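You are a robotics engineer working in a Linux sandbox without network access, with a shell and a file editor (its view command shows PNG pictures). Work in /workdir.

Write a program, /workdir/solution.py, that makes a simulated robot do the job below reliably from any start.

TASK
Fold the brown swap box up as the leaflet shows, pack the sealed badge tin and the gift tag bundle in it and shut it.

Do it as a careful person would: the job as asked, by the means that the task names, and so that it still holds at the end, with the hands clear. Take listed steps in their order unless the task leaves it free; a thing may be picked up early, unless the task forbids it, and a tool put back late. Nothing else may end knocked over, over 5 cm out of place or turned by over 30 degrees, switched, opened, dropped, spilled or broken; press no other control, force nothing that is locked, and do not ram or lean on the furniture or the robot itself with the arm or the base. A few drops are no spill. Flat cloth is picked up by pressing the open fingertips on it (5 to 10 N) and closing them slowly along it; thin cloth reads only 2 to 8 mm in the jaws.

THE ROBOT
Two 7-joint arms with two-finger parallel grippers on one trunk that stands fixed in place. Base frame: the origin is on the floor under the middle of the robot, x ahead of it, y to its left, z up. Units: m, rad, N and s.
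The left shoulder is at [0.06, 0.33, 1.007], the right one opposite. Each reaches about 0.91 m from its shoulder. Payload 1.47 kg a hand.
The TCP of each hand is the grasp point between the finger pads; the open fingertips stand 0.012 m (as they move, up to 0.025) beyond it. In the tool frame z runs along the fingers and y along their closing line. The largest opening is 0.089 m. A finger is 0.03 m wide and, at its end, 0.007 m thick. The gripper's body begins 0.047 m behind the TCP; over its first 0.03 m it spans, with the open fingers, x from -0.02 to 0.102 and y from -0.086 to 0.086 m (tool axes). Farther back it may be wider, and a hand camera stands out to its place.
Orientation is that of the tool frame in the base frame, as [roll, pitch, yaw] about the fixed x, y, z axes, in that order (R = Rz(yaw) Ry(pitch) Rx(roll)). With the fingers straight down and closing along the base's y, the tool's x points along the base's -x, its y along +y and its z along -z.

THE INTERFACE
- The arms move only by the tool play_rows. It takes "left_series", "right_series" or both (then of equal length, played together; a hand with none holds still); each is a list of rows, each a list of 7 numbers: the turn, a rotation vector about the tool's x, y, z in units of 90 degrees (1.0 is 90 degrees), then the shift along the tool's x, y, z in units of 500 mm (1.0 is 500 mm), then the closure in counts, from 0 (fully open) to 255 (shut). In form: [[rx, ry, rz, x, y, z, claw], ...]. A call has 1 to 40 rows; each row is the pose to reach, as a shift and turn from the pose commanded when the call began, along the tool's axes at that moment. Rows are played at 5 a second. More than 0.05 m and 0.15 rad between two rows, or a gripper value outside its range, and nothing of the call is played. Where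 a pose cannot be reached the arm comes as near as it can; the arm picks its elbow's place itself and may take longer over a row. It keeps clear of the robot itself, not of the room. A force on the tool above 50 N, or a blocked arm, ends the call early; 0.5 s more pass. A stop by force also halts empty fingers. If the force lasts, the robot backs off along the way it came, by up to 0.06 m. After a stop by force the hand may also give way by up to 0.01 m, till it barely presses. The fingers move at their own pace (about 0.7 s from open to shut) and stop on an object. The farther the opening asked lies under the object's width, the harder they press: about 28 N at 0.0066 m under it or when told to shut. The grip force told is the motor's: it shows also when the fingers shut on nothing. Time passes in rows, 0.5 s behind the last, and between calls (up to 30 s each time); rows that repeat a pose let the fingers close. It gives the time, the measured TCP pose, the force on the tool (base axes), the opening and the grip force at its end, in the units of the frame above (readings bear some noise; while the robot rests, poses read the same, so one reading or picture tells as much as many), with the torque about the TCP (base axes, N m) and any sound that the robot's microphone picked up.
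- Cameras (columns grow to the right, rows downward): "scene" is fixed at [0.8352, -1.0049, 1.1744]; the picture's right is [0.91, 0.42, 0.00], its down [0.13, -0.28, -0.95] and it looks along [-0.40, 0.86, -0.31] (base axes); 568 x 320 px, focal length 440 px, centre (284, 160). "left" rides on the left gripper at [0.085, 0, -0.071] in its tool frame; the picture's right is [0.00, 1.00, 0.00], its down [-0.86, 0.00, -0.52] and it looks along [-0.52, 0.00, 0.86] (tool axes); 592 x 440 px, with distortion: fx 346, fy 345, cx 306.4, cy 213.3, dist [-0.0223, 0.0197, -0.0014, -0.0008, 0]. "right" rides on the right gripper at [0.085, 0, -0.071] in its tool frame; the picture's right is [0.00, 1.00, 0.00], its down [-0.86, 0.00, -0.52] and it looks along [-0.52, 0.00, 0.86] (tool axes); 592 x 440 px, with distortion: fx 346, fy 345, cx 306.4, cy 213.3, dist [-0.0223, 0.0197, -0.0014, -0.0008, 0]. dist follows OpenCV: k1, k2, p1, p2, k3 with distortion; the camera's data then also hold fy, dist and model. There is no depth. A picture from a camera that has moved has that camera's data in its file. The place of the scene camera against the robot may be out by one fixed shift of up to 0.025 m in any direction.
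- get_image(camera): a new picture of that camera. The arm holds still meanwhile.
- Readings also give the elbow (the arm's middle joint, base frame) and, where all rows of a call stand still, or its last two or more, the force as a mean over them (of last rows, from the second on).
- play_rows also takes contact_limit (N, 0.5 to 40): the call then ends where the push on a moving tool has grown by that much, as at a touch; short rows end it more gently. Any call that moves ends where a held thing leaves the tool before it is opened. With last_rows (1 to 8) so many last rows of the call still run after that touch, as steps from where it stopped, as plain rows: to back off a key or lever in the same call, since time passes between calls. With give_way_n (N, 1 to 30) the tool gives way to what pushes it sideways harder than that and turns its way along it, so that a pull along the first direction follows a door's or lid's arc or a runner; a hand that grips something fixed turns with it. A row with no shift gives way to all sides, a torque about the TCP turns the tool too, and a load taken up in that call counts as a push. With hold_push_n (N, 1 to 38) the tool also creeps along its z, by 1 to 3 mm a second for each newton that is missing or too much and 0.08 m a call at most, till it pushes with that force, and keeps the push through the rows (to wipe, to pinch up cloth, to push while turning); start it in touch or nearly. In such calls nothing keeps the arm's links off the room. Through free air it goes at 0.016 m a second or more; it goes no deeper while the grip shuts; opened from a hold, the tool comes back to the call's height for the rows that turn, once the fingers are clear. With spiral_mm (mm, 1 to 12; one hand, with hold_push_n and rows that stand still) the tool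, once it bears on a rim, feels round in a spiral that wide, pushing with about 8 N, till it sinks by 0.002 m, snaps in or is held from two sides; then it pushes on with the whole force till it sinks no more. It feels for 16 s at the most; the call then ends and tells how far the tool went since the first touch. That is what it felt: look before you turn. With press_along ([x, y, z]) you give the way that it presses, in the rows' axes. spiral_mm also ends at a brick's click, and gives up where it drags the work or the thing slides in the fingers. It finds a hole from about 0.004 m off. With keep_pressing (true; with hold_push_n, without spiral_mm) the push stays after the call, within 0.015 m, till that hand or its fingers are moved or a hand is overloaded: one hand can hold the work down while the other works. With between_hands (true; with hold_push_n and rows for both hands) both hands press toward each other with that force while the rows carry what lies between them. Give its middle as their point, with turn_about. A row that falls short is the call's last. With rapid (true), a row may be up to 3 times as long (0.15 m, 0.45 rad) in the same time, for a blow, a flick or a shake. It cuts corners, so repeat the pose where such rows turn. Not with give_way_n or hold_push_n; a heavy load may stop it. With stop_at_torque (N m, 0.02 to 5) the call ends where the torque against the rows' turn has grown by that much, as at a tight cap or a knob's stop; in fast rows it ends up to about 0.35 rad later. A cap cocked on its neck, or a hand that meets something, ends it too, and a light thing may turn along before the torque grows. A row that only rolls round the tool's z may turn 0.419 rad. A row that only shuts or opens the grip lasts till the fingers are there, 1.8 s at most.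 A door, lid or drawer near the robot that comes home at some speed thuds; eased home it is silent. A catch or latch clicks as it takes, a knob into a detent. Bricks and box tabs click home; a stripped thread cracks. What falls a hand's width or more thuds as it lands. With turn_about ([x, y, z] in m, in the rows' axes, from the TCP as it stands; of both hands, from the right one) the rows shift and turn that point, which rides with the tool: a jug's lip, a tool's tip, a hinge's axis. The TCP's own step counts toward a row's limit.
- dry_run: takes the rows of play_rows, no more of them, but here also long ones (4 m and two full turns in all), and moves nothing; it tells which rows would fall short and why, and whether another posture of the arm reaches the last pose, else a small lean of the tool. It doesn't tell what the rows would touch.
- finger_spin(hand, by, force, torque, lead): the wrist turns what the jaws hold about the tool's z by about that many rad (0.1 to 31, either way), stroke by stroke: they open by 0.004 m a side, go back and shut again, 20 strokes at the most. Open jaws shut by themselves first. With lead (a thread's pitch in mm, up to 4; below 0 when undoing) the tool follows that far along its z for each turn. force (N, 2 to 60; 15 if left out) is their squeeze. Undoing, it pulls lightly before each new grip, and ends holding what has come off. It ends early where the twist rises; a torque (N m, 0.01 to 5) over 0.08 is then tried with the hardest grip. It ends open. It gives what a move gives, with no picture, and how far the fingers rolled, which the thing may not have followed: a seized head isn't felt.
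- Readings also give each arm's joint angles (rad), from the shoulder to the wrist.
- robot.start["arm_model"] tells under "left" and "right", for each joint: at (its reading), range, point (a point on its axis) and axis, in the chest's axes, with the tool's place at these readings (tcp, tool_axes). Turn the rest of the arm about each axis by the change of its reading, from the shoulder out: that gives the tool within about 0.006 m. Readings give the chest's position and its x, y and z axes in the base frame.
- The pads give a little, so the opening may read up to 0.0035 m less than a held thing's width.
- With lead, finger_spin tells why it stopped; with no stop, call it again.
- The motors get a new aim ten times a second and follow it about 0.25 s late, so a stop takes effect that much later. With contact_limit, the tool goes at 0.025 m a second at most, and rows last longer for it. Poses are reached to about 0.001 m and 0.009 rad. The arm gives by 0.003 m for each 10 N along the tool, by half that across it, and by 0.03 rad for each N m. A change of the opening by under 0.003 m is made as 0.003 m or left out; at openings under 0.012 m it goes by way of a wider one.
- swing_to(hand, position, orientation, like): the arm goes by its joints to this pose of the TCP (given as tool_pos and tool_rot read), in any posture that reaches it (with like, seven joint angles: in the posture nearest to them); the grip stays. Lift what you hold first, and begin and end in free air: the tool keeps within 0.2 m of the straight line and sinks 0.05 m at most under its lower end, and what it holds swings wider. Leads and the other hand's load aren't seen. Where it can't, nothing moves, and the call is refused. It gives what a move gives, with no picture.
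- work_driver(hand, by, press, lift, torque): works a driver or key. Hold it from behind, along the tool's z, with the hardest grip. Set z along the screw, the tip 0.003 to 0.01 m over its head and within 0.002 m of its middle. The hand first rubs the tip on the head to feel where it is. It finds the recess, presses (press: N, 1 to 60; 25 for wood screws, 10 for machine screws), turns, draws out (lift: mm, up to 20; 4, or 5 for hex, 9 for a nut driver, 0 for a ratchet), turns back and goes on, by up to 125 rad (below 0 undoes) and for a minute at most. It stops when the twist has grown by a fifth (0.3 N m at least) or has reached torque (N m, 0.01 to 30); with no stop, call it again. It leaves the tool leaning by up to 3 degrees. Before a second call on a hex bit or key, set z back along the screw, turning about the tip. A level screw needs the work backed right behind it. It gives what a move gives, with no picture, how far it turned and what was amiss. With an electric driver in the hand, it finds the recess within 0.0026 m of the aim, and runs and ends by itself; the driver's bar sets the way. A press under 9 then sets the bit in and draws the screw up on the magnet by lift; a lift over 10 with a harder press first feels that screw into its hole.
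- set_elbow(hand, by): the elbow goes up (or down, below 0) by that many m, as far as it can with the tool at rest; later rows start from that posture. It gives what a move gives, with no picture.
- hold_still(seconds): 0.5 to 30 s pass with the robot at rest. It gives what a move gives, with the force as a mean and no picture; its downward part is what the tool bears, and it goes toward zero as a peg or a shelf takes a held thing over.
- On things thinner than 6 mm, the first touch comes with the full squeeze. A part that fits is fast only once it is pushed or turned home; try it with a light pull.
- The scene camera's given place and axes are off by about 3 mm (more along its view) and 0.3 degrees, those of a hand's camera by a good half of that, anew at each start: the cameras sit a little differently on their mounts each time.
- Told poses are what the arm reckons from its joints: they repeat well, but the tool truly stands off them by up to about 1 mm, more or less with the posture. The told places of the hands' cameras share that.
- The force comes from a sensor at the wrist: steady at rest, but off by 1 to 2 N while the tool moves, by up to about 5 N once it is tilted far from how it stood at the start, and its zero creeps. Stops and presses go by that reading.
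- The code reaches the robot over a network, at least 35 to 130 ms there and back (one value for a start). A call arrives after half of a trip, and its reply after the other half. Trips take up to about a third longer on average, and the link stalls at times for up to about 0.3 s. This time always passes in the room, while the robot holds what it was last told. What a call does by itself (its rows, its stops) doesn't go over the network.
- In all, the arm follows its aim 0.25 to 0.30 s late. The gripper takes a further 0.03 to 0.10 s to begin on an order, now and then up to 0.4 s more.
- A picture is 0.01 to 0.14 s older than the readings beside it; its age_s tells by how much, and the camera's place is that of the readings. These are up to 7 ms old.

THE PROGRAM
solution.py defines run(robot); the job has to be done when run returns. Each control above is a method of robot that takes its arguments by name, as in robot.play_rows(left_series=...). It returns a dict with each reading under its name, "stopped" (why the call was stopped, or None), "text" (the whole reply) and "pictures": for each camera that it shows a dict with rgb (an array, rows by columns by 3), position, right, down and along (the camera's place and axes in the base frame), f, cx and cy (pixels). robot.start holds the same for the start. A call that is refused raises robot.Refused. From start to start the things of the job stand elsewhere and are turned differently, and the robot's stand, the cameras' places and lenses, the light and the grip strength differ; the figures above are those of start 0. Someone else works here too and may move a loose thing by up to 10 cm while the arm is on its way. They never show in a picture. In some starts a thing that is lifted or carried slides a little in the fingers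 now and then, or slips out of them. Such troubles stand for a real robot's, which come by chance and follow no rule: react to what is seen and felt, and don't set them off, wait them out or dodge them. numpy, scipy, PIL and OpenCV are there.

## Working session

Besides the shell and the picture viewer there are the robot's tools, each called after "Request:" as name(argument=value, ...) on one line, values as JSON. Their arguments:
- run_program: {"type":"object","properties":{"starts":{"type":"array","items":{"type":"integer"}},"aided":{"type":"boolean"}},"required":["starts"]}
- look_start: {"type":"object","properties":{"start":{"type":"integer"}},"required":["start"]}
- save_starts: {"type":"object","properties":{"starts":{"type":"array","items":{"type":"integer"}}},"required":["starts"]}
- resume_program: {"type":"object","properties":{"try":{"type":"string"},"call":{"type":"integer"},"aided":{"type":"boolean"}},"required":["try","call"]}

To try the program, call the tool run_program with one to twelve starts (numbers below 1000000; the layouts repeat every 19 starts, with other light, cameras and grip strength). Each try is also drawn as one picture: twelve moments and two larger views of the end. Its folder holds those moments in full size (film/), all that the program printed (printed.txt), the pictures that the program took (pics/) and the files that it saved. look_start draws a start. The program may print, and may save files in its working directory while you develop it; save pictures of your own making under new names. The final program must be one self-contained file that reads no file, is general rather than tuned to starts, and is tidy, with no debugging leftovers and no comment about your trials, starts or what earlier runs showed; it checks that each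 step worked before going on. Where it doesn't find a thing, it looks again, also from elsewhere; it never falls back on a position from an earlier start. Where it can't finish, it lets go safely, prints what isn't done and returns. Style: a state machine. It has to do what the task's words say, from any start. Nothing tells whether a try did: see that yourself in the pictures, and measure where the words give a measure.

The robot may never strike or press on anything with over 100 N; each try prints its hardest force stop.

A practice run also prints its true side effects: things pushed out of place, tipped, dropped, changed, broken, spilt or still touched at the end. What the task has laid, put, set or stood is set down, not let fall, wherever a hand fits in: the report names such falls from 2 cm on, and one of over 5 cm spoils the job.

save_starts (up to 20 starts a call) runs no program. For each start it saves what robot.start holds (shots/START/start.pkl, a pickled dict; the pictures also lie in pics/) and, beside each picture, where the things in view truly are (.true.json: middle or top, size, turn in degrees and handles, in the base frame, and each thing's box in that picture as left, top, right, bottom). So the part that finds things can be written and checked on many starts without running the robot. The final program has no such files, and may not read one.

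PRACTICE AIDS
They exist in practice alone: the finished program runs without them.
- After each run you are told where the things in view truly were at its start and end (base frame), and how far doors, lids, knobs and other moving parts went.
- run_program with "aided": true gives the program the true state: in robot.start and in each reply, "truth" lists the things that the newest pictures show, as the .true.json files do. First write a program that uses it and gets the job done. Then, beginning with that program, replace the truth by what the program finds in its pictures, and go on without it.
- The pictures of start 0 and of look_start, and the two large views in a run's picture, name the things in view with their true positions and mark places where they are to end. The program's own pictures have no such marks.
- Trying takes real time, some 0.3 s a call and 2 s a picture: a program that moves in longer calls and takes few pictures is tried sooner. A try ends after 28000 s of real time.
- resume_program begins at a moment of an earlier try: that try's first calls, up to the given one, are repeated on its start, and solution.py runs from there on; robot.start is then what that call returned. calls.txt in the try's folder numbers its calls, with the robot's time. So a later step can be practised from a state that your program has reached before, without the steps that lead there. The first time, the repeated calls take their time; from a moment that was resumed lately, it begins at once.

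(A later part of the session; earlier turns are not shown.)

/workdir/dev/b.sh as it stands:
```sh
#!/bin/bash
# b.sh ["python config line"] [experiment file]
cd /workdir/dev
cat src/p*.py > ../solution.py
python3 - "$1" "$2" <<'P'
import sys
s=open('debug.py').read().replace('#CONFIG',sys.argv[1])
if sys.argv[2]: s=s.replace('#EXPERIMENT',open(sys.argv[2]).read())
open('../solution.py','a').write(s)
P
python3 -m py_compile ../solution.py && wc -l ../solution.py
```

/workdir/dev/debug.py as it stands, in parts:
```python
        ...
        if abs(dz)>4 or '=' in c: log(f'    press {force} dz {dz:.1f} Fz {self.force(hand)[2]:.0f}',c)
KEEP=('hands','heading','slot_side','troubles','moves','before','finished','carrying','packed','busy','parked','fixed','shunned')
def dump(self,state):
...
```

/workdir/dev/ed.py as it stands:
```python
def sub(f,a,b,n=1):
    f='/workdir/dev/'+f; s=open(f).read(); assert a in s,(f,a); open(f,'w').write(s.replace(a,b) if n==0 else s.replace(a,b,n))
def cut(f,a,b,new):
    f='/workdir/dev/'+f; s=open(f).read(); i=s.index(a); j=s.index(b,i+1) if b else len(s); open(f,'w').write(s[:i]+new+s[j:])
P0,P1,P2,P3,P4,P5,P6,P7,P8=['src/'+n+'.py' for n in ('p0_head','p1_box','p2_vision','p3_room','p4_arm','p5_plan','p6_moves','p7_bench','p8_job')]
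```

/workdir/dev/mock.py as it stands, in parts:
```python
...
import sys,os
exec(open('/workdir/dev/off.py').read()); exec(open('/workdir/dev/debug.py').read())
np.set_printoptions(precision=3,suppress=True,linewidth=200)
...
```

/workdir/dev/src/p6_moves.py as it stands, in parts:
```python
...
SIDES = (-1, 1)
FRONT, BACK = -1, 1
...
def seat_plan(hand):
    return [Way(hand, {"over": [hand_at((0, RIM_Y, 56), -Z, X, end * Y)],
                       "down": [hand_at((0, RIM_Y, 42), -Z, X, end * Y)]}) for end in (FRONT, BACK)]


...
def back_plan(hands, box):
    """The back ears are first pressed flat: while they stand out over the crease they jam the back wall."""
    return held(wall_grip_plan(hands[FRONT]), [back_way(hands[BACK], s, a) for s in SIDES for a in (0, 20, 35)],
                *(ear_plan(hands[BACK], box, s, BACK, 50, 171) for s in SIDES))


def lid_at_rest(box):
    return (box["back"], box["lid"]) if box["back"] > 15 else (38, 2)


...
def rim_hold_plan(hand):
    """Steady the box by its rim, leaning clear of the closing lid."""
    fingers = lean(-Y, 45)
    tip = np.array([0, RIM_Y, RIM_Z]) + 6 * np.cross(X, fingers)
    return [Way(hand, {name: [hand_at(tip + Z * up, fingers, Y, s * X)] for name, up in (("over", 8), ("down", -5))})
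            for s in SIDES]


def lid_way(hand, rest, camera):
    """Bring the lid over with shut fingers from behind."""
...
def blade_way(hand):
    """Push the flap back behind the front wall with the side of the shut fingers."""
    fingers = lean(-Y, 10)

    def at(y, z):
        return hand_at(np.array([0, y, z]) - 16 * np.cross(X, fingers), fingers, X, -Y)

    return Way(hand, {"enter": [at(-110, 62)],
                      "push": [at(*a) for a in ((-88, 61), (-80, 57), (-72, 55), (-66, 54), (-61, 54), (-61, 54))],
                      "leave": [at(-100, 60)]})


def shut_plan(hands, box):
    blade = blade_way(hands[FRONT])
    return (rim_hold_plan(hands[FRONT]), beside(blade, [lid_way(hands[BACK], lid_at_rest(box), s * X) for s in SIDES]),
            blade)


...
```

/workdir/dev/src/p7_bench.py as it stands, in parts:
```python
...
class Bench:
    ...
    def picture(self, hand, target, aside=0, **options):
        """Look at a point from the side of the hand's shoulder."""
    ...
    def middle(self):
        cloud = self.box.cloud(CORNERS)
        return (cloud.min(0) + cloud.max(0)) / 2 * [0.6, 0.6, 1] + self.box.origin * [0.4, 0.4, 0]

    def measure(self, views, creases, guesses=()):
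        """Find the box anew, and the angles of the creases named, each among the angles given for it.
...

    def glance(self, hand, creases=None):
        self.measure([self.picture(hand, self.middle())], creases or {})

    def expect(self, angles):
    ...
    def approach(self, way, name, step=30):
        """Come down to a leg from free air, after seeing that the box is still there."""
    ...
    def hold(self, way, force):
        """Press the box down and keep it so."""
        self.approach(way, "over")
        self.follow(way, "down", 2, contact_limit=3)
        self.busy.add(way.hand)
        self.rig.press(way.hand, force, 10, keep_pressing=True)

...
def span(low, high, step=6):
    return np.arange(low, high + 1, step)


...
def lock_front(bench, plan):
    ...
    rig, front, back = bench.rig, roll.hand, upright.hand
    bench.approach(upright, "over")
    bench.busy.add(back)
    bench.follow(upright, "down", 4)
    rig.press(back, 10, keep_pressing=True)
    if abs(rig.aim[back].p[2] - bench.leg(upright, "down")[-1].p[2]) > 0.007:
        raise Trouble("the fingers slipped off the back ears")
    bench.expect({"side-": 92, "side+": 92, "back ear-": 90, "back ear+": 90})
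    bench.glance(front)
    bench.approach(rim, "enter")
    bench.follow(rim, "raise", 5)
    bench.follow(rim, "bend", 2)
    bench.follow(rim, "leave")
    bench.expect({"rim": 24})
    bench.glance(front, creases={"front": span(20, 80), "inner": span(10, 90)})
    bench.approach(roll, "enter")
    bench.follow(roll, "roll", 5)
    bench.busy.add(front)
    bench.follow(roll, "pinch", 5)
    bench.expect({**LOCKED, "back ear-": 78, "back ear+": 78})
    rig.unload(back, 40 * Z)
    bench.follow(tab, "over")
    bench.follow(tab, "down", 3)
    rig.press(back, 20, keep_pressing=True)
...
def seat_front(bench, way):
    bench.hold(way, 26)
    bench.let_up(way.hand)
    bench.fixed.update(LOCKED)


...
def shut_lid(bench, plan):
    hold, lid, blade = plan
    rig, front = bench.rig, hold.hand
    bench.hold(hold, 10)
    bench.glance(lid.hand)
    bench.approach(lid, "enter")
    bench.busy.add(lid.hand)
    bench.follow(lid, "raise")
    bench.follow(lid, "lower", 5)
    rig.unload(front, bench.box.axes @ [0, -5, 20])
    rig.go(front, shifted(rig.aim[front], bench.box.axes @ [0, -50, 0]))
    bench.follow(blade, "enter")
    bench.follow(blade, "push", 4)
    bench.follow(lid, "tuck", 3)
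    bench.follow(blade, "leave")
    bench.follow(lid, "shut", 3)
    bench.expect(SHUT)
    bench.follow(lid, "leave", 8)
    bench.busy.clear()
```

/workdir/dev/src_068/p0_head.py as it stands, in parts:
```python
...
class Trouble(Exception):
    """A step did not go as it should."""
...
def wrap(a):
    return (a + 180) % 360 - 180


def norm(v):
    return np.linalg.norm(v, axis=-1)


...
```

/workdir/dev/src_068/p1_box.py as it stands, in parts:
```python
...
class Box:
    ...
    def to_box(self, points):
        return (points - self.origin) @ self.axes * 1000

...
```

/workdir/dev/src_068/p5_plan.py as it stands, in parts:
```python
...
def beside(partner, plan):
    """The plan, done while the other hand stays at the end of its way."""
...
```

```bash
cd /workdir; cat runs/068_start8/log.txt
```

```text
[346]   slide (0.561,0.104,-2) -> (0.585,0.085,14)
[353]     pinch 2.7 
[363]   see l47+r48 m=0.97 err(-0.7,0.5,0.1)
[363] == raise the back wall  t=717
[370]     pinch 9.7 
[372]   see l50 m=0.95 err(-1.0,1.0,-0.0)
[377]     l sweep [0, 0, 0] BE-=86
[383]     l sweep [0, 0, 0] BE+=82
[391]     l swing [0, 2, 0] BE-=90 BW=91 LID=9 W-=4 off(0,2,-0)
[392]     l leave [0, -1, 1] BE-=86 BE+=84 BW=36 LID=0 W-=2
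[404]   see r51+l52 m=0.83 err(-0.8,0.5,0.2) BE+ 93/84 BW 36/35 LID 0/0
[404] == fold the left wing  t=790
[411]     r grip [0, 0, 0] WT=83 IW=96
[412]     pinch 9.7 
[414]   see l54 m=0.83 err(-0.9,2.0,0.1) BE+ 93/84
[419]     l grip [0, 0, 1] BE+=88 LID=3 off(-1,2,0)
[420]     pinch 2.7 off(-1,2,0)
[421]     l twist [0, -1, 1] BE+=84 W-=58
[426]   see l55 m=0.83 err(-0.2,1.4,-0.1) BE+ 93/84
[431]     l fold [-3, 0, 2] BW=33 W-=172 off(-4,2,2)
[432]     l grip [-3, -1, 2] LID=6 off(-3,2,1)
[433]     pinch 5.1 off(-3,2,2)
[434]     l leave [1, -1, 1] LID=0 W-=94
[446]   see r56+l57 m=0.91 err(-0.6,0.8,0.1) BE+ 93/84 W- 90/94
[446]   slide (0.583,0.086,14) -> (0.630,-0.095,14)
[452]     l grip [0, 0, 0] off(2,1,0)
[453]     pinch 2.7 
[463]   see l59+r60 m=0.97 err(-0.3,1.0,-0.3) BE+ 94/84
[463]   transfer tags right tilt 30 cost 6.2 [ 0.511 -0.198] 360 -> [ 0.41 -0.1 ] 0
[477]     done
[484]   see r63+l64 m=0.95 err(-0.8,0.7,-0.7) BE+ 95/84
[484]   slide (0.626,-0.096,13) -> (0.615,-0.170,7)
[491]     pinch 2.7 
[501]   see l66+r67 m=0.95 err(-1.2,1.1,-0.2) BE+ 95/84
[501] == fold the right wing  t=965
[501]     cost 6 2l:fold{roll: 5}
[507]     r grip [0, 0, 0] IW=99
[508]     pinch 9.7 
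[510]   see l69 m=0.88 err(-1.2,2.2,0.1) BE+ 95/84
[515]     l grip [0, 0, 0] BE+=87 LID=3 off(-1,2,0)
[516]     pinch 2.7 off(-1,2,0)
[517]     l twist [1, 0, 1] BE+=83 LID=-0 W+=58 off(-1,2,-0)
[518]     l leave [0, -1, 0] off(-2,2,-0)
[522]   see l70 m=0.90 err(-1.2,1.9,-0.1) BE+ 95/83
[527]     l fold [3, 1, 1] BE+=86 LID=3 W+=160 off(3,2,-2)
[528]     l grip [3, 0, 1] LID=6 W+=172 off(2,1,-2)
[529]     pinch 5.5 off(2,1,-2)
[530]     l leave [0, -1, 0] LID=0 W+=95 off(-1,2,-0)
[542]   see r71+l72 m=0.94 err(-1.0,0.8,-0.1) BE+ 96/84 W+ 93/95
[542] == fold the flap  t=1048
[549]     r grip [0, 0, 0] WT=80
[550]     pinch 9.7 
[552]   see l74 m=0.89 err(-1.2,1.9,-0.0) BE+ 97/84
[557]     l grip [0, -1, 0] off(-1,2,-0)
[558]     pinch 2.7 off(-1,2,-0)
[559]     l twist [0, -1, 0] FL=50 off(-1,2,-0)
[560]     l leave [0, 0, 0] off(-2,2,-0)
[572]   see r75+l76 m=0.95 err(-0.8,1.0,-0.4) BE+ 97/83 FL 52/48
[572] == pack the tags  t=1104
[572]   transfer tags right tilt 0 cost 0.0 [ 0.411 -0.099] 0 -> [ 0.587 -0.17 ] 7
[587]     done
[594]   see r79+l80 m=0.96 err(-1.0,0.9,-0.3) BE+ 98/83
[594] == pack the tin  t=1140
[594]   transfer tin right tilt -12 cost 4.2 [ 0.788 -0.114] 442 -> [ 0.646 -0.161] 277
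[602]     cost 6 0r:carry{reach: 3}
[609]     done
[616]   see r83+l84 m=0.95 err(-0.7,0.8,-0.2) BE+ 98/83
[616] == shut the lid  t=1182
[622]     r down [0, -1, 1] BE+=83
[625]   see l86 m=0.91 err(-0.8,1.6,-0.1) BE+ 98/83
[629]     l raise [0, 1, 2] BE-=90 BE+=90 BW=91 LID=27 FL=48 off(-1,2,-0)
[630]     l lower [-1, 0, 2] LID=64 off(-1,2,-0)
[633]     r enter [0, 0, 0] FL=42 off(-1,2,-0)
[634]     r push [1, -4, 0] LID=59 FL=86 off(-2,2,-0)
[635]     l tuck [0, 1, 8] LID=75 FL=114 off(-3,6,-0)
[636]     r leave [0, 0, 0] BW=88 LID=82 FL=92 off(-3,6,-0)
[637]     l shut [0, 0, 5] LID=92 FL=88 off(-2,6,-0)
[638]     l leave [0, -1, 0] off(-2,6,-0)
[648]   see l87+r88 m=0.96 err(-0.7,0.6,0.0) BE+ 98/90 BW 90/88 LID 95/92 FL 52/87
[648] == finish 
The box is folded, packed and shut.
[649] final S-=89 S+=89 FE-=90 FE+=90 BE-=90 BE+=90 FW=89 WT=80 IW=99 BW=88 LID=92 W-=93 W+=94 FL=87 t=1254
```

```bash
cd /workdir/dev; cp -r src src_068
sed -n '/^62[6-9]/p;/^63[0-9]/p' ../runs/068_start8/trace.txt
```

```text
626 swin  L[-30,281,194] w89 F[0,-1,0] r[-1,-68,50] w0 F[-2,0,10]  
627 play  L[-31,271,187] w0 F[0,-1,0] r[-1,-68,50] w0 F[-2,0,10]  
628 play  L[0,253,48] w0 F[0,-1,0] r[-1,-68,50] w0 F[-2,0,10]  
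629 play  L[-2,55,91] w0 F[0,1,2] r[0,-67,50] w0 F[-2,0,10] BE-=90 BE+=90 BW=91 LID=27 
630 play  L[-2,28,70] w0 F[-1,0,2] r[0,-68,50] w0 F[-1,0,9] LID=64 
631 play  l[-2,28,70] w0 F[-1,0,2] R[-2,-73,64] w0 F[0,0,0] FL=43 @(617, -168, 7) 
632 play  l[-2,29,69] w0 F[-1,0,2] R[-1,-122,65] w0 F[0,0,0]  
633 play  l[-2,28,69] w0 F[0,0,1] R[-1,-123,60] w0 F[0,0,0]  
634 play  l[-2,30,73] w0 F[-3,5,8] R[-2,-76,51] w0 F[1,-4,0] LID=59 FL=86 
635 play  L[-2,28,61] w0 F[0,1,8] r[-4,-72,51] w0 F[0,-3,0] LID=75 FL=114 @(619, -171, 7) 
636 play  l[-2,28,56] w0 F[1,1,3] R[-3,-109,58] w0 F[0,0,0] BW=88 LID=82 FL=92 
637 play  L[-3,26,48] w0 F[0,0,5] r[-2,-110,58] w0 F[1,0,0] LID=92 FL=88 
638 play  L[-3,28,109] w0 F[0,-1,0] r[-2,-110,58] w0 F[1,0,1]  
639 play  R[-17,-109,117] w0 F[0,0,0]  
```

View /workdir/runs/068_start8/film.png

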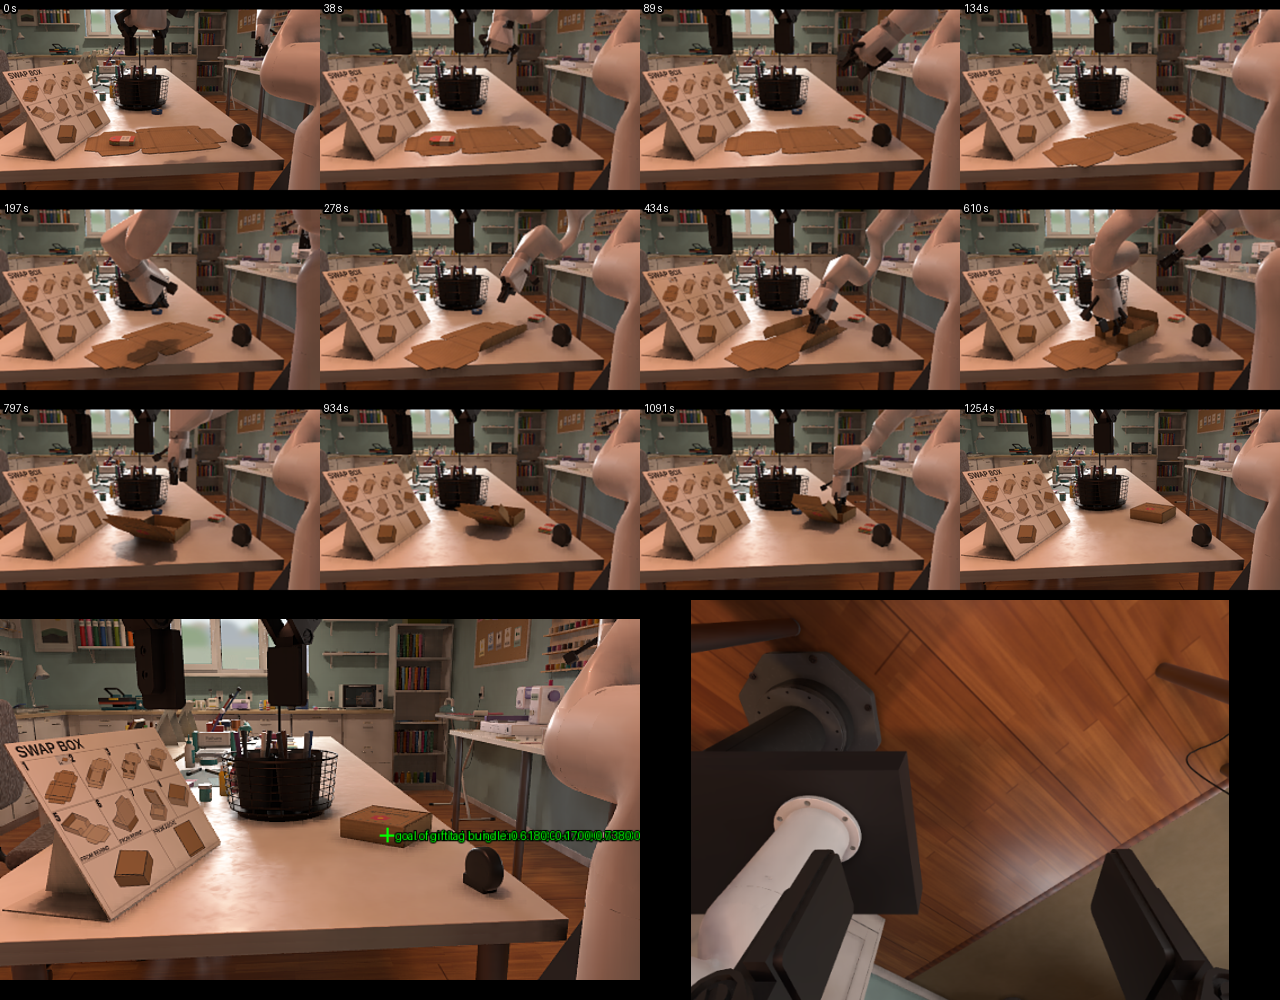

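```bash
cd /workdir/dev; python3 - <<'E'
exec(open('/workdir/dev/ed.py').read())
sub(P6,"BACK, 50, 171)","BACK, 50, 177)")
sub(P6,"(-72, 55), (-66, 54), (-61, 54), (-61, 54))]","(-72, 55), (-67, 54), (-63, 54), (-63, 54))]")
sub(P6,'''    return (rim_hold_plan(hands[FRONT]), beside(blade, [lid_way(hands[BACK], lid_at_rest(box), s * X) for s in SIDES]),
            blade)''','''    lids = [lid_way(hands[BACK], lid_at_rest(box), s * X) for s in SIDES]
    return seat_plan(hands[FRONT]), rim_hold_plan(hands[FRONT]), beside(blade, lids), blade''')
sub(P7,'''    hold, lid, blade = plan
    rig, front = bench.rig, hold.hand
''','''    seat, hold, lid, blade = plan
    rig, front = bench.rig, hold.hand
    seat_front(bench, seat)
''')
sub(P7,'''    def glance(self, hand, creases=None):
        self.measure([self.picture(hand, self.middle())], creases or {})
''','''    def glance(self, hand, creases=None, play=20):
        """Look again while the other hand holds the box, which may have shifted under it by play mm."""
        before = self.box
        self.measure([self.picture(hand, self.middle())], creases or {})
        if norm(before.to_box(self.box.origin)) > play or abs(wrap(self.box["yaw"] - before["yaw"])) > play / 2:
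            raise Trouble("the box has shifted under the hand that holds it")
''')
sub(P7,'''    bench.glance(front)
    bench.approach(rim''','''    bench.glance(front, play=10)
    bench.approach(rim''')
sub(P7,'''    bench.glance(front, creases={"front": span(20, 80), "inner": span(10, 90)})
''','''    bench.glance(front, {"front": span(8, 80), "inner": span(10, 90)}, play=12)
    if bench.box["front"] < 25:
        raise Trouble("the front wall did not come up")
''')
E
./b.sh ""; python3 mock.py 058_start13 | tail -n 3
```

```text
2165 ../solution.py
[501] == finish 
The box is folded, packed and shut.
cpu 25.56622004508972
```

Request:
run_program(starts=[10,16,6,2,9,0], aided=true)

```text
start 10: the program ran to its end; ended at 1476 s after 713 calls; force stops 0; side effects: none; picture: runs/069_start10/film.png
truly, at the start (base frame, m): brown swap box middle [0.553, 0.015, 0.736], turned -22.0 degrees; sealed badge tin middle [0.817, 0.031, 0.743], turned -119.0 degrees; brown swap box inside top [0.554, 0.016, 0.738], turned -22.0 degrees; gift tag bundle middle [0.451, 0.208, 0.743], turned -78.0 degrees; brown swap box left lid wing middle [0.544, 0.228, 0.736], turned to 0.0 degrees (shut 90.0, open 0.0); brown swap box left back ear middle [0.499, 0.142, 0.736], turned to 0.0 degrees (shut 90.0, open 0.0); brown swap box inner wall middle [0.498, -0.122, 0.736], turned to 0.0 degrees (shut 90.0, open 0.0); brown swap box wall top middle [0.507, -0.099, 0.736], turned to 0.0 degrees (shut 90.0, open 0.0); brown swap box front wall middle [0.517, -0.076, 0.736], turned to -0.0 degrees (shut 90.0, open 0.0); brown swap box lid middle [0.625, 0.192, 0.736], turned to 0.0 degrees (shut 90.0, open 0.0); brown swap box lid flap middle [0.658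, 0.274, 0.736], turned to 0.0 degrees (shut 90.0, open 0.0); brown swap box left front ear middle [0.425, -0.042, 0.736], turned to -0.0 degrees (shut 90.0, open 0.0); brown swap box back wall middle [0.59, 0.106, 0.736], turned to -0.0 degrees (shut 90.0, open 0.0); brown swap box right front ear middle [0.607, -0.115, 0.736], turned to -0.0 degrees (shut 90.0, open 0.0); brown swap box left side middle [0.462, 0.051, 0.736], turned to 0.0 degrees (shut 90.0, open 0.0); tape measure case middle [0.319, 0.007, 0.771], turned -30.0 degrees
truly, at the end (base frame, m): brown swap box middle [0.586, -0.198, 0.736], turned 15.0 degrees; sealed badge tin middle [0.817, 0.031, 0.743], turned -119.0 degrees; brown swap box inside top [0.585, -0.197, 0.738], turned 15.0 degrees; gift tag bundle middle [0.558, -0.208, 0.746], turned 14.0 degrees
truly, parts that move: brown swap box left lid wing turns from 90 (shut) to 0 (open) degrees: 0 at the start, 0 to 164.9 on the way, 89.4 at the end; brown swap box left back ear turns from 90 (shut) to 0 (open) degrees: 0 at the start, -14.9 to 93.3 on the way, 87.8 at the end; brown swap box inner wall turns from 90 (shut) to 0 (open) degrees: 0 at the start, 0 to 125.5 on the way, 103.4 at the end; brown swap box wall top turns from 90 (shut) to 0 (open) degrees: 0 at the start, -0.5 to 84.7 on the way, 75.4 at the end; brown swap box front wall turns from 90 (shut) to 0 (open) degrees: -0 at the start, -0.1 to 90.7 on the way, 89.5 at the end; brown swap box lid turns from 90 (shut) to 0 (open) degrees: 0 at the start, -1.8 to 11.4 on the way, 0.1 at the end; brown swap box lid flap turns from 90 (shut) to 0 (open) degrees: 0 at the start, -1.3 to 49.6 on the way, 47.8 at the end; brown swap box left front ear turns from 90 (shut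) to 0 (open) degrees: -0 at the start, -15 to 90.9 on the way, 89.5 at the end
Trying to fold the left side up: stopped in row 40 (left hand): the held thing left the tool; the commanded po
The try to roll the inner wall in did not hold.
The try to roll the inner wall in did not hold.
Trying to pack the tin: the tin is gone from its place
Trying to pack the tin: the tin is gone from its place
Trying to pack the tin: the tin cannot be reached
Trying to pack the tin: the tin cannot be reached
Trying to pack the tin: the tin cannot be reached
Trying to pack the tin: the tin cannot be reached
Not done: pack the tin; shut the lid.

start 16: the program crashed; ended at 783 s after 402 calls; force stops 0; side effects: none; picture: runs/069_start16/film.png
truly, at the start (base frame, m): brown swap box middle [0.438, -0.284, 0.737], turned -169.0 degrees; sealed badge tin middle [0.686, -0.62, 0.743], turned 162.0 degrees; brown swap box inside top [0.438, -0.285, 0.738], turned -169.0 degrees; gift tag bundle middle [0.619, -0.182, 0.743], turned -92.0 degrees; brown swap box inner wall middle [0.41, -0.138, 0.737], turned to 0.0 degrees (shut 90.0, open 0.0); brown swap box wall top middle [0.415, -0.163, 0.737], turned to -0.0 degrees (shut 90.0, open 0.0); brown swap box left front ear middle [0.515, -0.167, 0.737], turned to -0.0 degrees (shut 90.0, open 0.0); brown swap box front wall middle [0.419, -0.187, 0.737], turned to -0.2 degrees (shut 90.0, open 0.0); brown swap box right lid wing middle [0.388, -0.491, 0.737], turned to 0.0 degrees (shut 90.0, open 0.0); brown swap box right back ear middle [0.36, -0.398, 0.737], turned to 0.0 degrees (shut 90.0, open 0.0); brown swap box lid middle [0.474, -0.471, 0.737], turned to 0.0 degrees (shut 90.0, open 0.0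); brown swap box lid flap middle [0.49, -0.558, 0.737], turned to 0.1 degrees (shut 90.0, open 0.0); brown swap box right front ear middle [0.323, -0.203, 0.737], turned to -0.0 degrees (shut 90.0, open 0.0); felt pen middle [0.544, -0.716, 0.86], turned -91.0 degrees; tape measure case middle [0.28, -0.221, 0.771], turned -75.0 degrees; brown swap box back wall middle [0.456, -0.38, 0.737], turned to 0.0 degrees (shut 90.0, open 0.0)
truly, at the end (base frame, m): brown swap box middle [0.422, -0.292, 0.737], turned -177.0 degrees; sealed badge tin middle [0.686, -0.62, 0.743], turned 162.0 degrees; brown swap box inside top [0.422, -0.294, 0.738], turned -177.0 degrees; gift tag bundle middle [0.687, -0.277, 0.743], turned 31.0 degrees; brown swap box back wall middle [0.427, -0.391, 0.737], turned to 0.0 degrees (shut 90.0, open 0.0); brown swap box right back ear middle [0.363, -0.373, 0.766], turned to 78.5 degrees (shut 90.0, open 0.0); brown swap box left back ear middle [0.49, -0.368, 0.766], turned to 76.9 degrees (shut 90.0, open 0.0); brown swap box inner wall middle [0.417, -0.172, 0.789], turned to 32.1 degrees (shut 90.0, open 0.0); brown swap box right side middle [0.337, -0.297, 0.756], turned to 65.7 degrees (shut 90.0, open 0.0); brown swap box wall top middle [0.417, -0.18, 0.767], turned to 1.3 degrees (shut 90.0, open 0.0); brown swap box left side middle [0.508, -0.288, 0.756], turned to 65.2 degrees (shut 90.0, open 0.0); brown swap box right front ear middle [0.357, -0.215, 0.767], turned to 74.4 degrees (shut 90.0, open 0.0); brown swap box front wall middle [0.418, -0.199, 0.75], turned to 40.0 degrees (shut 90.0, open 0.0); brown swap box lid middle [0.432, -0.483, 0.737], turned to -0.0 degrees (shut 90.0, open 0.0); brown swap box left front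 ear middle [0.481, -0.208, 0.767], turned to 72.0 degrees (shut 90.0, open 0.0); brown swap box right lid wing middle [0.344, -0.49, 0.737], turned to 0.0 degrees (shut 90.0, open 0.0)
truly, parts that move: brown swap box inner wall turns from 90 (shut) to 0 (open) degrees: 0 at the start, -0.1 to 70.5 on the way, 32.1 at the end; brown swap box wall top turns from 90 (shut) to 0 (open) degrees: -0 at the start, -0.1 to 12.8 on the way, 1.3 at the end; brown swap box left front ear turns from 90 (shut) to 0 (open) degrees: -0 at the start, -7.2 to 86.6 on the way, 72 at the end; brown swap box front wall turns from 90 (shut) to 0 (open) degrees: -0.2 at the start, -0.2 to 83.7 on the way, 40 at the end; brown swap box right lid wing turns from 90 (shut) to 0 (open) degrees: 0 at the start, 0 to 0.1 on the way, 0 at the end; brown swap box right back ear turns from 90 (shut) to 0 (open) degrees: 0 at the start, -16.6 to 78.8 on the way, 78.5 at the end; brown swap box lid turns from 90 (shut) to 0 (open) degrees: 0 at the start, 0 to 0 on the way, -0 at the end; brown swap box lid flap turns from 90 (shut) to 0 (open) degrees: 0.1 at the start, 0.1 to 0.1 on the way, 0.1 at the end
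Trying to raise the front wall: the finger slid off the card's edge
Trying to raise the front wall: the finger slid off the card's edge
Trying to raise the front wall: the finger slid off the card's edge
Trying to raise the front wall: left hand out of reach, approached as far as the arm can: row 12 (row 12: the 
Traceback (most recent call last):
  File "solution.py", line 2154, in run
    if not RESUME: return job.run()
                          ~~~~~~~^^
  File "solution.py", line 1716, in run
    state = getattr(self, state.name.lower())()
  File "solution.py", line 2050, in <lambda>
    old=getattr(cls,name); setattr(cls,name,lambda self,*a,**k: f(old,self,*a,**k))
                                                                ~^^^^^^^^^^^^^^^^^
  File "solution.py", line 2141, in _
    if n in ('arrange','inspect'): dump(self,n)
                                   ~~~~^^^^^^^^
  File "solution.py", line 2137, in dump
    pickle.dump(d,open(f'job_{D.calls}.pkl','wb'))
    ~~~~~~~~~~~^^^^^^^^^^^^^^^^^^^^^^^^^^^^^^^^^^^
_pickle.PicklingError: Can't pickle <class '<run_path>.Box'>: import of module '<run_path>' failed

start 6: the program crashed; ended at 491 s after 253 calls; force stops 0; side effects: none; picture: runs/069_start6/film.png
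truly, at the start (base frame, m): brown swap box middle [0.553, -0.165, 0.737], turned -148.0 degrees; sealed badge tin middle [0.821, -0.133, 0.743], turned -95.0 degrees; brown swap box inside top [0.554, -0.166, 0.738], turned -148.0 degrees; gift tag bundle middle [0.563, 0.134, 0.743], turned 98.0 degrees; brown swap box inner wall middle [0.475, -0.039, 0.737], turned to 0.0 degrees (shut 90.0, open 0.0); brown swap box wall top middle [0.488, -0.06, 0.737], turned to -0.0 degrees (shut 90.0, open 0.0); tape measure case middle [0.354, -0.099, 0.771], turned -30.0 degrees; brown swap box left front ear middle [0.584, -0.028, 0.737], turned to -0.0 degrees (shut 90.0, open 0.0); brown swap box front wall middle [0.501, -0.081, 0.737], turned to -0.2 degrees (shut 90.0, open 0.0); brown swap box right side middle [0.47, -0.216, 0.737], turned to -0.0 degrees (shut 90.0, open 0.0); brown swap box right front ear middle [0.417, -0.131, 0.737], turned to -0.0 degrees (shut 90.0, open 0.0); brown swap box right back ear middle [0.521, -0.299, 0.737], turned to 0.0 degrees (shut 90.0, open 0.0); brown swap box left side middle [0.637, -0.113, 0.737], turned to -0.0 degrees (shut 90.0, open 0.0); brown swap box back wall middle [0.605, -0.248, 0.737], turned to 0.0 degrees (shut 90.0, open 0.0); brown swap box right lid wing middle [0.58, -0.376, 0.737], turned to 0.0 degrees (shut 90.0, open 0.0); box leaflet middle [0.809, 0.23, 0.859], turned -38.0 degrees
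truly, at the end (base frame, m): brown swap box middle [0.563, -0.184, 0.737], turned 178.0 degrees; sealed badge tin middle [0.821, -0.133, 0.743], turned -95.0 degrees; brown swap box inside top [0.562, -0.186, 0.738], turned 178.0 degrees; gift tag bundle middle [0.563, 0.134, 0.743], turned 98.0 degrees; brown swap box back wall middle [0.559, -0.282, 0.737], turned to 0.0 degrees (shut 90.0, open 0.0); brown swap box right back ear middle [0.496, -0.26, 0.766], turned to 77.4 degrees (shut 90.0, open 0.0); brown swap box left back ear middle [0.624, -0.266, 0.766], turned to 75.3 degrees (shut 90.0, open 0.0); brown swap box inner wall middle [0.567, -0.067, 0.791], turned to 33.9 degrees (shut 90.0, open 0.0); brown swap box right side middle [0.477, -0.181, 0.756], turned to 64.9 degrees (shut 90.0, open 0.0); brown swap box left side middle [0.648, -0.187, 0.756], turned to 65.4 degrees (shut 90.0, open 0.0); brown swap box right front ear middle [0.504, -0.102, 0.767], turned to 75.2 degrees (shut 90.0, open 0.0); brown swap box wall top middle [0.567, -0.073, 0.768], turned to 1.2 degrees (shut 90.0, open 0.0); brown swap box lid middle [0.556, -0.375, 0.737], turned to -0.0 degrees (shut 90.0, open 0.0); brown swap box front wall middle [0.566, -0.092, 0.751], turned to 43.0 degrees (shut 90.0, open 0.0); brown swap box right lid wing middle [0.467, -0.375, 0.737], turned to 0.1 degrees (shut 90.0, open 0.0); brown swap box left front ear middle [0.627, -0.105, 0.767], turned to 73.5 degrees (shut 90.0, open 0.0)
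truly, parts that move: brown swap box inner wall turns from 90 (shut) to 0 (open) degrees: 0 at the start, 0 to 66 on the way, 33.9 at the end; brown swap box wall top turns from 90 (shut) to 0 (open) degrees: -0 at the start, -0 to 11.3 on the way, 1.2 at the end; brown swap box left front ear turns from 90 (shut) to 0 (open) degrees: -0 at the start, -6.1 to 88.1 on the way, 73.5 at the end; brown swap box front wall turns from 90 (shut) to 0 (open) degrees: -0.2 at the start, -0.2 to 86.9 on the way, 43 at the end; brown swap box right side turns from 90 (shut) to 0 (open) degrees: -0 at the start, -0 to 141.2 on the way, 64.9 at the end; brown swap box right front ear turns from 90 (shut) to 0 (open) degrees: -0 at the start, -12.7 to 88.1 on the way, 75.2 at the end; brown swap box right back ear turns from 90 (shut) to 0 (open) degrees: 0 at the start, -12.7 to 77.6 on the way, 77.4 at the end; brown swap box left side turns from 90 (shut) to 0 (open) degrees: -0 at the start, -0 to 138 on the way, 65.4 at the end
Trying to raise the front wall: the finger slid off the card's edge
Trying to raise the front wall: left hand out of reach, approached as far as the arm can: row 12 (row 12: the 
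Traceback (most recent call last):
  File "solution.py", line 2154, in run
    if not RESUME: return job.run()
                          ~~~~~~~^^
  File "solution.py", line 1716, in run
    state = getattr(self, state.name.lower())()
  File "solution.py", line 2050, in <lambda>
    old=getattr(cls,name); setattr(cls,name,lambda self,*a,**k: f(old,self,*a,**k))
                                                                ~^^^^^^^^^^^^^^^^^
  File "solution.py", line 2141, in _
    if n in ('arrange','inspect'): dump(self,n)
                                   ~~~~^^^^^^^^
  File "solution.py", line 2137, in dump
    pickle.dump(d,open(f'job_{D.calls}.pkl','wb'))
    ~~~~~~~~~~~^^^^^^^^^^^^^^^^^^^^^^^^^^^^^^^^^^^
_pickle.PicklingError: Can't pickle <class '<run_path>.Box'>: import of module '<run_path>' failed

start 2: the program ran to its end; ended at 1337 s after 646 calls; force stops 0; side effects: none; picture: runs/069_start2/film.png
truly, at the start (base frame, m): brown swap box middle [0.6, 0.011, 0.736], turned -30.0 degrees; sealed badge tin middle [0.878, -0.065, 0.743], turned 90.0 degrees; brown swap box inside top [0.601, 0.012, 0.738], turned -30.0 degrees; gift tag bundle middle [0.476, 0.161, 0.743], turned -24.0 degrees; tape measure case middle [0.389, 0.007, 0.771], turned -30.0 degrees; brown swap box inner wall middle [0.526, -0.117, 0.736], turned to 0.0 degrees (shut 90.0, open 0.0); brown swap box wall top middle [0.538, -0.096, 0.736], turned to 0.0 degrees (shut 90.0, open 0.0); brown swap box left front ear middle [0.465, -0.027, 0.736], turned to -0.0 degrees (shut 90.0, open 0.0); brown swap box front wall middle [0.551, -0.075, 0.736], turned to -0.0 degrees (shut 90.0, open 0.0); brown swap box right front ear middle [0.635,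 -0.125, 0.736], turned to -0.0 degrees (shut 90.0, open 0.0); brown swap box left back ear middle [0.564, 0.144, 0.736], turned to 0.0 degrees (shut 90.0, open 0.0); brown swap box left side middle [0.515, 0.06, 0.736], turned to 0.0 degrees (shut 90.0, open 0.0); brown swap box left lid wing middle [0.62, 0.223, 0.736], turned to 0.0 degrees (shut 90.0, open 0.0); brown swap box right side middle [0.685, -0.038, 0.736], turned to 0.0 degrees (shut 90.0, open 0.0); brown swap box back wall middle [0.649, 0.096, 0.736], turned to -0.0 degrees (shut 90.0, open 0.0); brown swap box lid middle [0.696, 0.176, 0.736], turned to 0.0 degrees (shut 90.0, open 0.0)
truly, at the end (base frame, m): brown swap box middle [0.66, -0.123, 0.736], turned 13.0 degrees; sealed badge tin middle [0.878, -0.065, 0.743], turned 90.0 degrees; brown swap box inside top [0.66, -0.122, 0.738], turned 13.0 degrees; gift tag bundle middle [0.632, -0.128, 0.746], turned 14.0 degrees
truly, parts that move: brown swap box inner wall turns from 90 (shut) to 0 (open) degrees: 0 at the start, 0 to 120.2 on the way, 100.7 at the end; brown swap box wall top turns from 90 (shut) to 0 (open) degrees: 0 at the start, -0.2 to 86.4 on the way, 78.1 at the end; brown swap box left front ear turns from 90 (shut) to 0 (open) degrees: -0 at the start, -12.2 to 90.9 on the way, 89.6 at the end; brown swap box front wall turns from 90 (shut) to 0 (open) degrees: -0 at the start, -0.1 to 90.8 on the way, 89.5 at the end; brown swap box right front ear turns from 90 (shut) to 0 (open) degrees: -0 at the start, -7.7 to 90.9 on the way, 89.5 at the end; brown swap box left back ear turns from 90 (shut) to 0 (open) degrees: 0 at the start, -12.1 to 90.2 on the way, 86.9 at the end; brown swap box left side turns from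 90 (shut) to 0 (open) degrees: 0 at the start, 0 to 141 on the way, 90.1 at the end; brown swap box left lid wing turns from 90 (shut) to 0 (open) degrees: 0 at the start, -0.4 to 166.2 on the way, 92.7 at the end
The try to fold the front ears in did not hold.
The try to fold the back ears in did not hold.
Trying to pack the tin: the tin is gone from its place
Trying to pack the tin: the tin is gone from its place
Trying to pack the tin: the tin cannot be reached
Trying to pack the tin: the tin cannot be reached
Trying to pack the tin: the tin cannot be reached
Trying to pack the tin: the tin cannot be reached
Not done: pack the tin; shut the lid.

start 9: the program ran to its end; ended at 1508 s after 777 calls; force stops 1, the hardest at 50 N; side effects: none; picture: runs/069_start9/film.png
truly, at the start (base frame, m): brown swap box middle [0.412, -0.348, 0.736], turned -119.0 degrees; sealed badge tin middle [0.675, -0.509, 0.746], turned 61.0 degrees; brown swap box inside top [0.413, -0.349, 0.738], turned -119.0 degrees; gift tag bundle middle [0.469, -0.156, 0.743], turned -70.0 degrees; brown swap box right side middle [0.364, -0.434, 0.736], turned to 0.0 degrees (shut 90.0, open 0.0); brown swap box right back ear middle [0.45, -0.481, 0.736], turned to 0.0 degrees (shut 90.0, open 0.0); brown swap box right front ear middle [0.276, -0.386, 0.737], turned to 0.0 degrees (shut 90.0, open 0.0); brown swap box back wall middle [0.498, -0.395, 0.736], turned to -0.0 degrees (shut 90.0, open 0.0); felt pen middle [0.535, -0.668, 0.86], turned -90.0 degrees; felt pen middle [0.596, -0.626, 0.86], turned -90.0 degrees; brown swap box right lid wing middle [0.539, -0.519, 0.737], turned to -0.0 degrees (shut 90.0, open 0.0); brown swap box front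 wall middle [0.325, -0.301, 0.736], turned to -0.0 degrees (shut 90.0, open 0.0); black caddy cup middle [0.565, -0.647, 0.827], turned -90.0 degrees; brown swap box wall top middle [0.304, -0.289, 0.736], turned to -0.0 degrees (shut 90.0, open 0.0); brown swap box lid middle [0.579, -0.44, 0.737], turned to 0.0 degrees (shut 90.0, open 0.0); brown swap box inner wall middle [0.282, -0.277, 0.736], turned to -0.0 degrees (shut 90.0, open 0.0)
truly, at the end (base frame, m): brown swap box middle [0.598, -0.089, 0.736], turned 152.0 degrees; sealed badge tin middle [0.389, -0.6, 0.743], turned 116.0 degrees; brown swap box inside top [0.597, -0.09, 0.738], turned 152.0 degrees; gift tag bundle middle [0.336, -0.501, 0.743], turned -180.0 degrees; brown swap box lid flap middle [0.49, -0.293, 0.861], turned to 47.8 degrees (shut 90.0, open 0.0); felt pen middle [0.553, -0.611, 0.86], turned -92.0 degrees; felt pen middle [0.538, -0.669, 0.86], turned -91.0 degrees; brown swap box right lid wing middle [0.458, -0.199, 0.817], turned to 90.5 degrees (shut 90.0, open 0.0); felt pen middle [0.599, -0.623, 0.86], turned -91.0 degrees; brown swap box lid middle [0.518, -0.239, 0.803], turned to 0.1 degrees (shut 90.0, open 0.0); black caddy cup middle [0.568, -0.646, 0.827], turned -92.0 degrees; brown swap box left lid wing middle [0.584, -0.266, 0.817], turned to 93.6 degrees (shut 90.0, open 0.0); felt pen middle [0.588, -0.678, 0.86], turned -92.0 degrees; felt pen middle [0.654, -0.645, 0.86], turned -92.0 degrees; black caddy cup middle [0.536, -0.751, 0.827], turned -92.0 degrees; tape measure case middle [0.28, -0.121, 0.771], turned -75.0 degrees
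truly, parts that move: brown swap box right side turns from 90 (shut) to 0 (open) degrees: 0 at the start, 0 to 144.2 on the way, 80.3 at the end; brown swap box right back ear turns from 90 (shut) to 0 (open) degrees: 0 at the start, -21.2 to 93.7 on the way, 87 at the end; brown swap box right front ear turns from 90 (shut) to 0 (open) degrees: 0 at the start, -21.2 to 90.2 on the way, 80.5 at the end; brown swap box back wall turns from 90 (shut) to 0 (open) degrees: -0 at the start, -1.2 to 90.6 on the way, 35.1 at the end; brown swap box right lid wing turns from 90 (shut) to 0 (open) degrees: -0 at the start, -0 to 166 on the way, 90.5 at the end; brown swap box front wall turns from 90 (shut) to 0 (open) degrees: -0 at the start, -0 to 90.7 on the way, 54.8 at the end; brown swap box wall top turns from 90 (shut) to 0 (open) degrees: -0 at the start, -0.1 to 84 on the way, 41.5 at the end; brown swap box lid turns from 90 (shut) to 0 (open) degrees: 0 at the start, -1 to 8.1 on the way, 0.1 at the end
Trying to fold the left side up: the fingers missed the tags
Trying to fold the left side up: the finger slid off the card's edge
Trying to fold the left side up: the finger slid off the card's edge
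The try to roll the inner wall in did not hold.
Trying to fold the left wing: stopped in row 4 (right hand): the force on the tool passed its limit at 50 N (t
Trying to fold the flap: the box does not look as it should
Trying to fold the flap: the box does not look as it should
Trying to fold the flap: the box does not look as it should
Trying to fold the flap: the box does not look as it should
Trying to fold the flap: the box does not look as it should
Trying to fold the flap: the box does not look as it should
Not done: fold the flap; pack the tags; pack the tin; shut the lid.

start 0: the program ran to its end; ended at 1260 s after 642 calls; force stops 0; side effects: none; picture: runs/069_start0/film.png
truly, at the start (base frame, m): brown swap box middle [0.55, -0.074, 0.736], turned -10.0 degrees; sealed badge tin middle [0.772, -0.238, 0.743], turned 100.0 degrees; brown swap box inside top [0.55, -0.073, 0.738], turned -10.0 degrees; gift tag bundle middle [0.59, 0.212, 0.746], turned 131.0 degrees; brown swap box left lid wing middle [0.496, 0.132, 0.737], turned to 0.0 degrees (shut 90.0, open 0.0); brown swap box left back ear middle [0.47, 0.039, 0.736], turned to 0.0 degrees (shut 90.0, open 0.0); brown swap box lid middle [0.582, 0.114, 0.737], turned to 0.0 degrees (shut 90.0, open 0.0); brown swap box lid flap middle [0.598, 0.201, 0.736], turned to -0.0 degrees (shut 90.0, open 0.0); brown swap box back wall middle [0.566, 0.022, 0.736], turned to 0.0 degrees (shut 90.0, open 0.0); brown swap box left side middle [0.453, -0.058, 0.736], turned to 0.0 degrees (shut 90.0, open 0.0); tape measure case middle [0.354, -0.099, 0.771], turned -30.0 degrees; brown swap box right lid wing middle [0.67, 0.102, 0.737], turned to 0.0 degrees (shut 90.0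, open 0.0); brown swap box right back ear middle [0.663, 0.005, 0.736], turned to 0.0 degrees (shut 90.0, open 0.0); brown swap box left front ear middle [0.436, -0.156, 0.736], turned to 0.0 degrees (shut 90.0, open 0.0); brown swap box right side middle [0.646, -0.091, 0.736], turned to -0.0 degrees (shut 90.0, open 0.0); brown swap box front wall middle [0.533, -0.171, 0.736], turned to 0.0 degrees (shut 90.0, open 0.0)
truly, at the end (base frame, m): brown swap box middle [0.587, -0.201, 0.736], turned 7.0 degrees; brown swap box inside top [0.587, -0.2, 0.738], turned 7.0 degrees
truly, parts that move: brown swap box left lid wing turns from 90 (shut) to 0 (open) degrees: 0 at the start, 0 to 164.9 on the way, 91.3 at the end; brown swap box left back ear turns from 90 (shut) to 0 (open) degrees: 0 at the start, -15.2 to 92.1 on the way, 89.4 at the end; brown swap box lid turns from 90 (shut) to 0 (open) degrees: 0 at the start, -0.5 to 93 on the way, 93 at the end; brown swap box lid flap turns from 90 (shut) to 0 (open) degrees: -0 at the start, -1.2 to 110.8 on the way, 86.4 at the end; brown swap box back wall turns from 90 (shut) to 0 (open) degrees: 0 at the start, -1.4 to 90.6 on the way, 87 at the end; brown swap box left side turns from 90 (shut) to 0 (open) degrees: 0 at the start, 0 to 142.5 on the way, 89.1 at the end; brown swap box right lid wing turns from 90 (shut) to 0 (open) degrees: 0 at the start, 0 to 163.8 on the way, 90.1 at the end; brown swap box right back ear turns from 90 (shut) to 0 (open) degrees: 0 at the start, -6.3 to 95.4 on the way, 89.3 at the end
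The try to roll the inner wall in did not hold.
The try to roll the inner wall in did not hold.
The box is folded, packed and shut.
```

```bash
cd /workdir/dev
python3 - <<'E'
exec(open('/workdir/dev/ed.py').read())
sub('debug.py',"'busy','parked','fixed','shunned')","'busy','parked','fixed')")
E
cd ../runs; grep -v "err(" 069_start10/log.txt | sed -n '3,16p' | cut -c1-140; sed -n '/== roll/,/== press/p' 069_start10/log.txt | cut -c1-130 | head -40; sed -n '/== pack the tin/,$p' 069_start10/log.txt | cut -c1-130 | head -16
```

```text
[23]    !! stopped in row 40 (left hand): the held thing left the tool; the commanded pose is now the measured one
Trying to fold the left side up: stopped in row 40 (left hand): the held thing left the tool; the commanded pose is now the measured one
[23] == recover 
[32]   drag (0.553,0.015,338) -> (0.555,-0.035,-14)
[54] == fold the left side up  t=125
[59]     r down [0, 1, 1] off(-2,-1,0)
[66]     l touch [0, 0, 0] off(-2,-2,0)
[74]     edge S-=24 off(-17,-4,3)
[83]     l sweep [-6, 1, 11] S-=142 FE-=-15 BE-=-15 off(-2,-2,0)
[84]     l return [0, 0, 0] S-=72 FE-=-3 BE-=-3 off(-2,-2,0)
[95] == fold the right side up  t=206
[116]     edge S+=28 off(1,1,2)
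[125]     r sweep [3, -1, 9] S+=139 FE+=-8 BE+=-8
[126]     r return [0, 0, 0] S+=71 FE+=-1 BE+=-1
[244] == roll the inner wall in  t=525
[249]     l down [0, 0, 4] S-=89 S+=87 FE-=84 FE+=82 BE-=88 BE+=90 FW=36
[250]     press 10 dz -3.3 Fz 8 S-=92 S+=92 FE-=88 FE+=88
[252]   see r36 m=0.98 err(-0.7,0.4,0.6) FE- 80/88 FE+ 74/88
[257]     r raise [0, -2, 1] FW=90 WT=4 IW=33
[258]     r bend [-1, -4, 14] BE-=93 BE+=94 WT=51 IW=49 off(-2,-2,-0)
[259]     r leave [0, 0, 0] FW=51 WT=23 IW=33 off(-1,-2,-0)
[263]   see r37 m=0.98 err(-0.7,1.0,0.3) FE- 80/88 FE+ 74/89 FW 50/51 IW 31/33
[268]     r roll [0, -1, 4] FW=90 WT=53 IW=71
[269]    !! stopped in row 4 (right hand): the held thing left the tool; the commanded pose is now the measured one
[270]     r pinch [-2, 0, 3] WT=46 IW=125
[272]     l over [0, 0, 0] BE-=79 BE+=78 off(-2,2,-0)
[273]     l down [-3, 2, 7] off(-2,2,-0)
[274]     press 20 dz 2.5 Fz 19 WT=55 IW=119 off(-3,2,-1)
[275]     pinch 9.2 WT=58 off(-3,2,-1)
[288]   see l38+r39 m=0.99 err(-0.9,-0.8,0.2) FW 57/52 WT 3/30 IW 95/72
The try to roll the inner wall in did not hold.
[288] == roll the inner wall in  t=618
[293]     l down [-1, 1, 4] S+=88 FE+=85 BE-=89 BE+=91 FW=49 WT=30 IW=72
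[294]     press 10 dz -1.8 Fz 8 S+=92 FE+=88
[296]   see r41 m=0.98 err(-0.9,0.7,0.3) FE- 80/88 FE+ 74/88 WT 3/30 IW 93/72
[301]     r raise [0, 0, 1] BE-=91 FW=55 IW=75
[302]     r bend [-4, -3, 11] WT=36 IW=88
[303]     r leave [0, 1, 0] FW=51 WT=31 IW=74
[307]   see r42 m=0.98 err(-0.9,0.9,0.3) FE- 80/88 FE+ 74/88 FW 53/51 IW 77/74
[312]     r roll [0, -1, 2] BE+=94 FW=88 WT=39 IW=92
[313]    !! stopped in row 4 (right hand): the held thing left the tool; the commanded pose is now the measured one
[314]     r pinch [0, -1, 3] FW=91 WT=47 IW=126 off(-1,2,0)
[316]     l over [1, 0, 0] S-=88 S+=88 BE-=79 BE+=78 WT=52 IW=121
[318]     press 20 dz 1.7 Fz 19 WT=64 IW=112 off(-1,2,-0)
[319]     pinch 9.2 WT=66 off(-1,2,-0)
[332]   see l43+r44 m=0.99 err(-1.3,-0.3,0.1) FW 58/52 WT 3/35 IW 97/70
The try to roll the inner wall in did not hold.
[332] == roll the inner wall in  t=712
[338]     l down [0, 1, 4] S-=90 FE+=85 BE-=88 BE+=90 FW=49 WT=35 IW=70
[339]     press 10 dz -1.3 Fz 7 S+=92 FE+=88
[341]   see r46 m=0.97 err(-1.3,0.5,0.2) FE- 80/88 FE+ 74/88 WT 3/35 IW 95/70
[346]     r raise [0, 0, 0] BE-=91 IW=73
[347]     r bend [-4, -3, 11] FW=54 WT=41 IW=84
[348]     r leave [0, 1, 0] WT=37 IW=74
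[662] == pack the tin  t=1384
[662]   transfer tin left tilt 30 cost 5.5 [0.817 0.033] 253 -> [0.61  0.175] 0
Trying to pack the tin: the tin is gone from its place
[666] == recover 
[674]   see l92+r93 m=0.92 err(-1.3,0.3,-0.0) WT 86/75 IW 94/103
[674] == pack the tin  t=1404 tin unknown
[678]   transfer tin left tilt 30 cost 5.5 [0.817 0.032] 244 -> [0.61  0.175] 0
Trying to pack the tin: the tin is gone from its place
[683] == recover 
[691]   see l97+r98 m=0.93 err(-1.3,0.3,-0.0) BE+ 93/86 WT 86/75 IW 94/103
[691] == pack the tin  t=1436 tin unknown
[695]   transfer tin left tilt 12 cost 2343.7 [0.817 0.031] 243 -> [ 0.614 -0.189] 285
Trying to pack the tin: the tin cannot be reached
[695] == recover 
[701]   see l101+r102 m=0.94 err(-1.2,0.3,-0.0) WT 86/75 IW 94/103
[701] == pack the tin  t=1459
```

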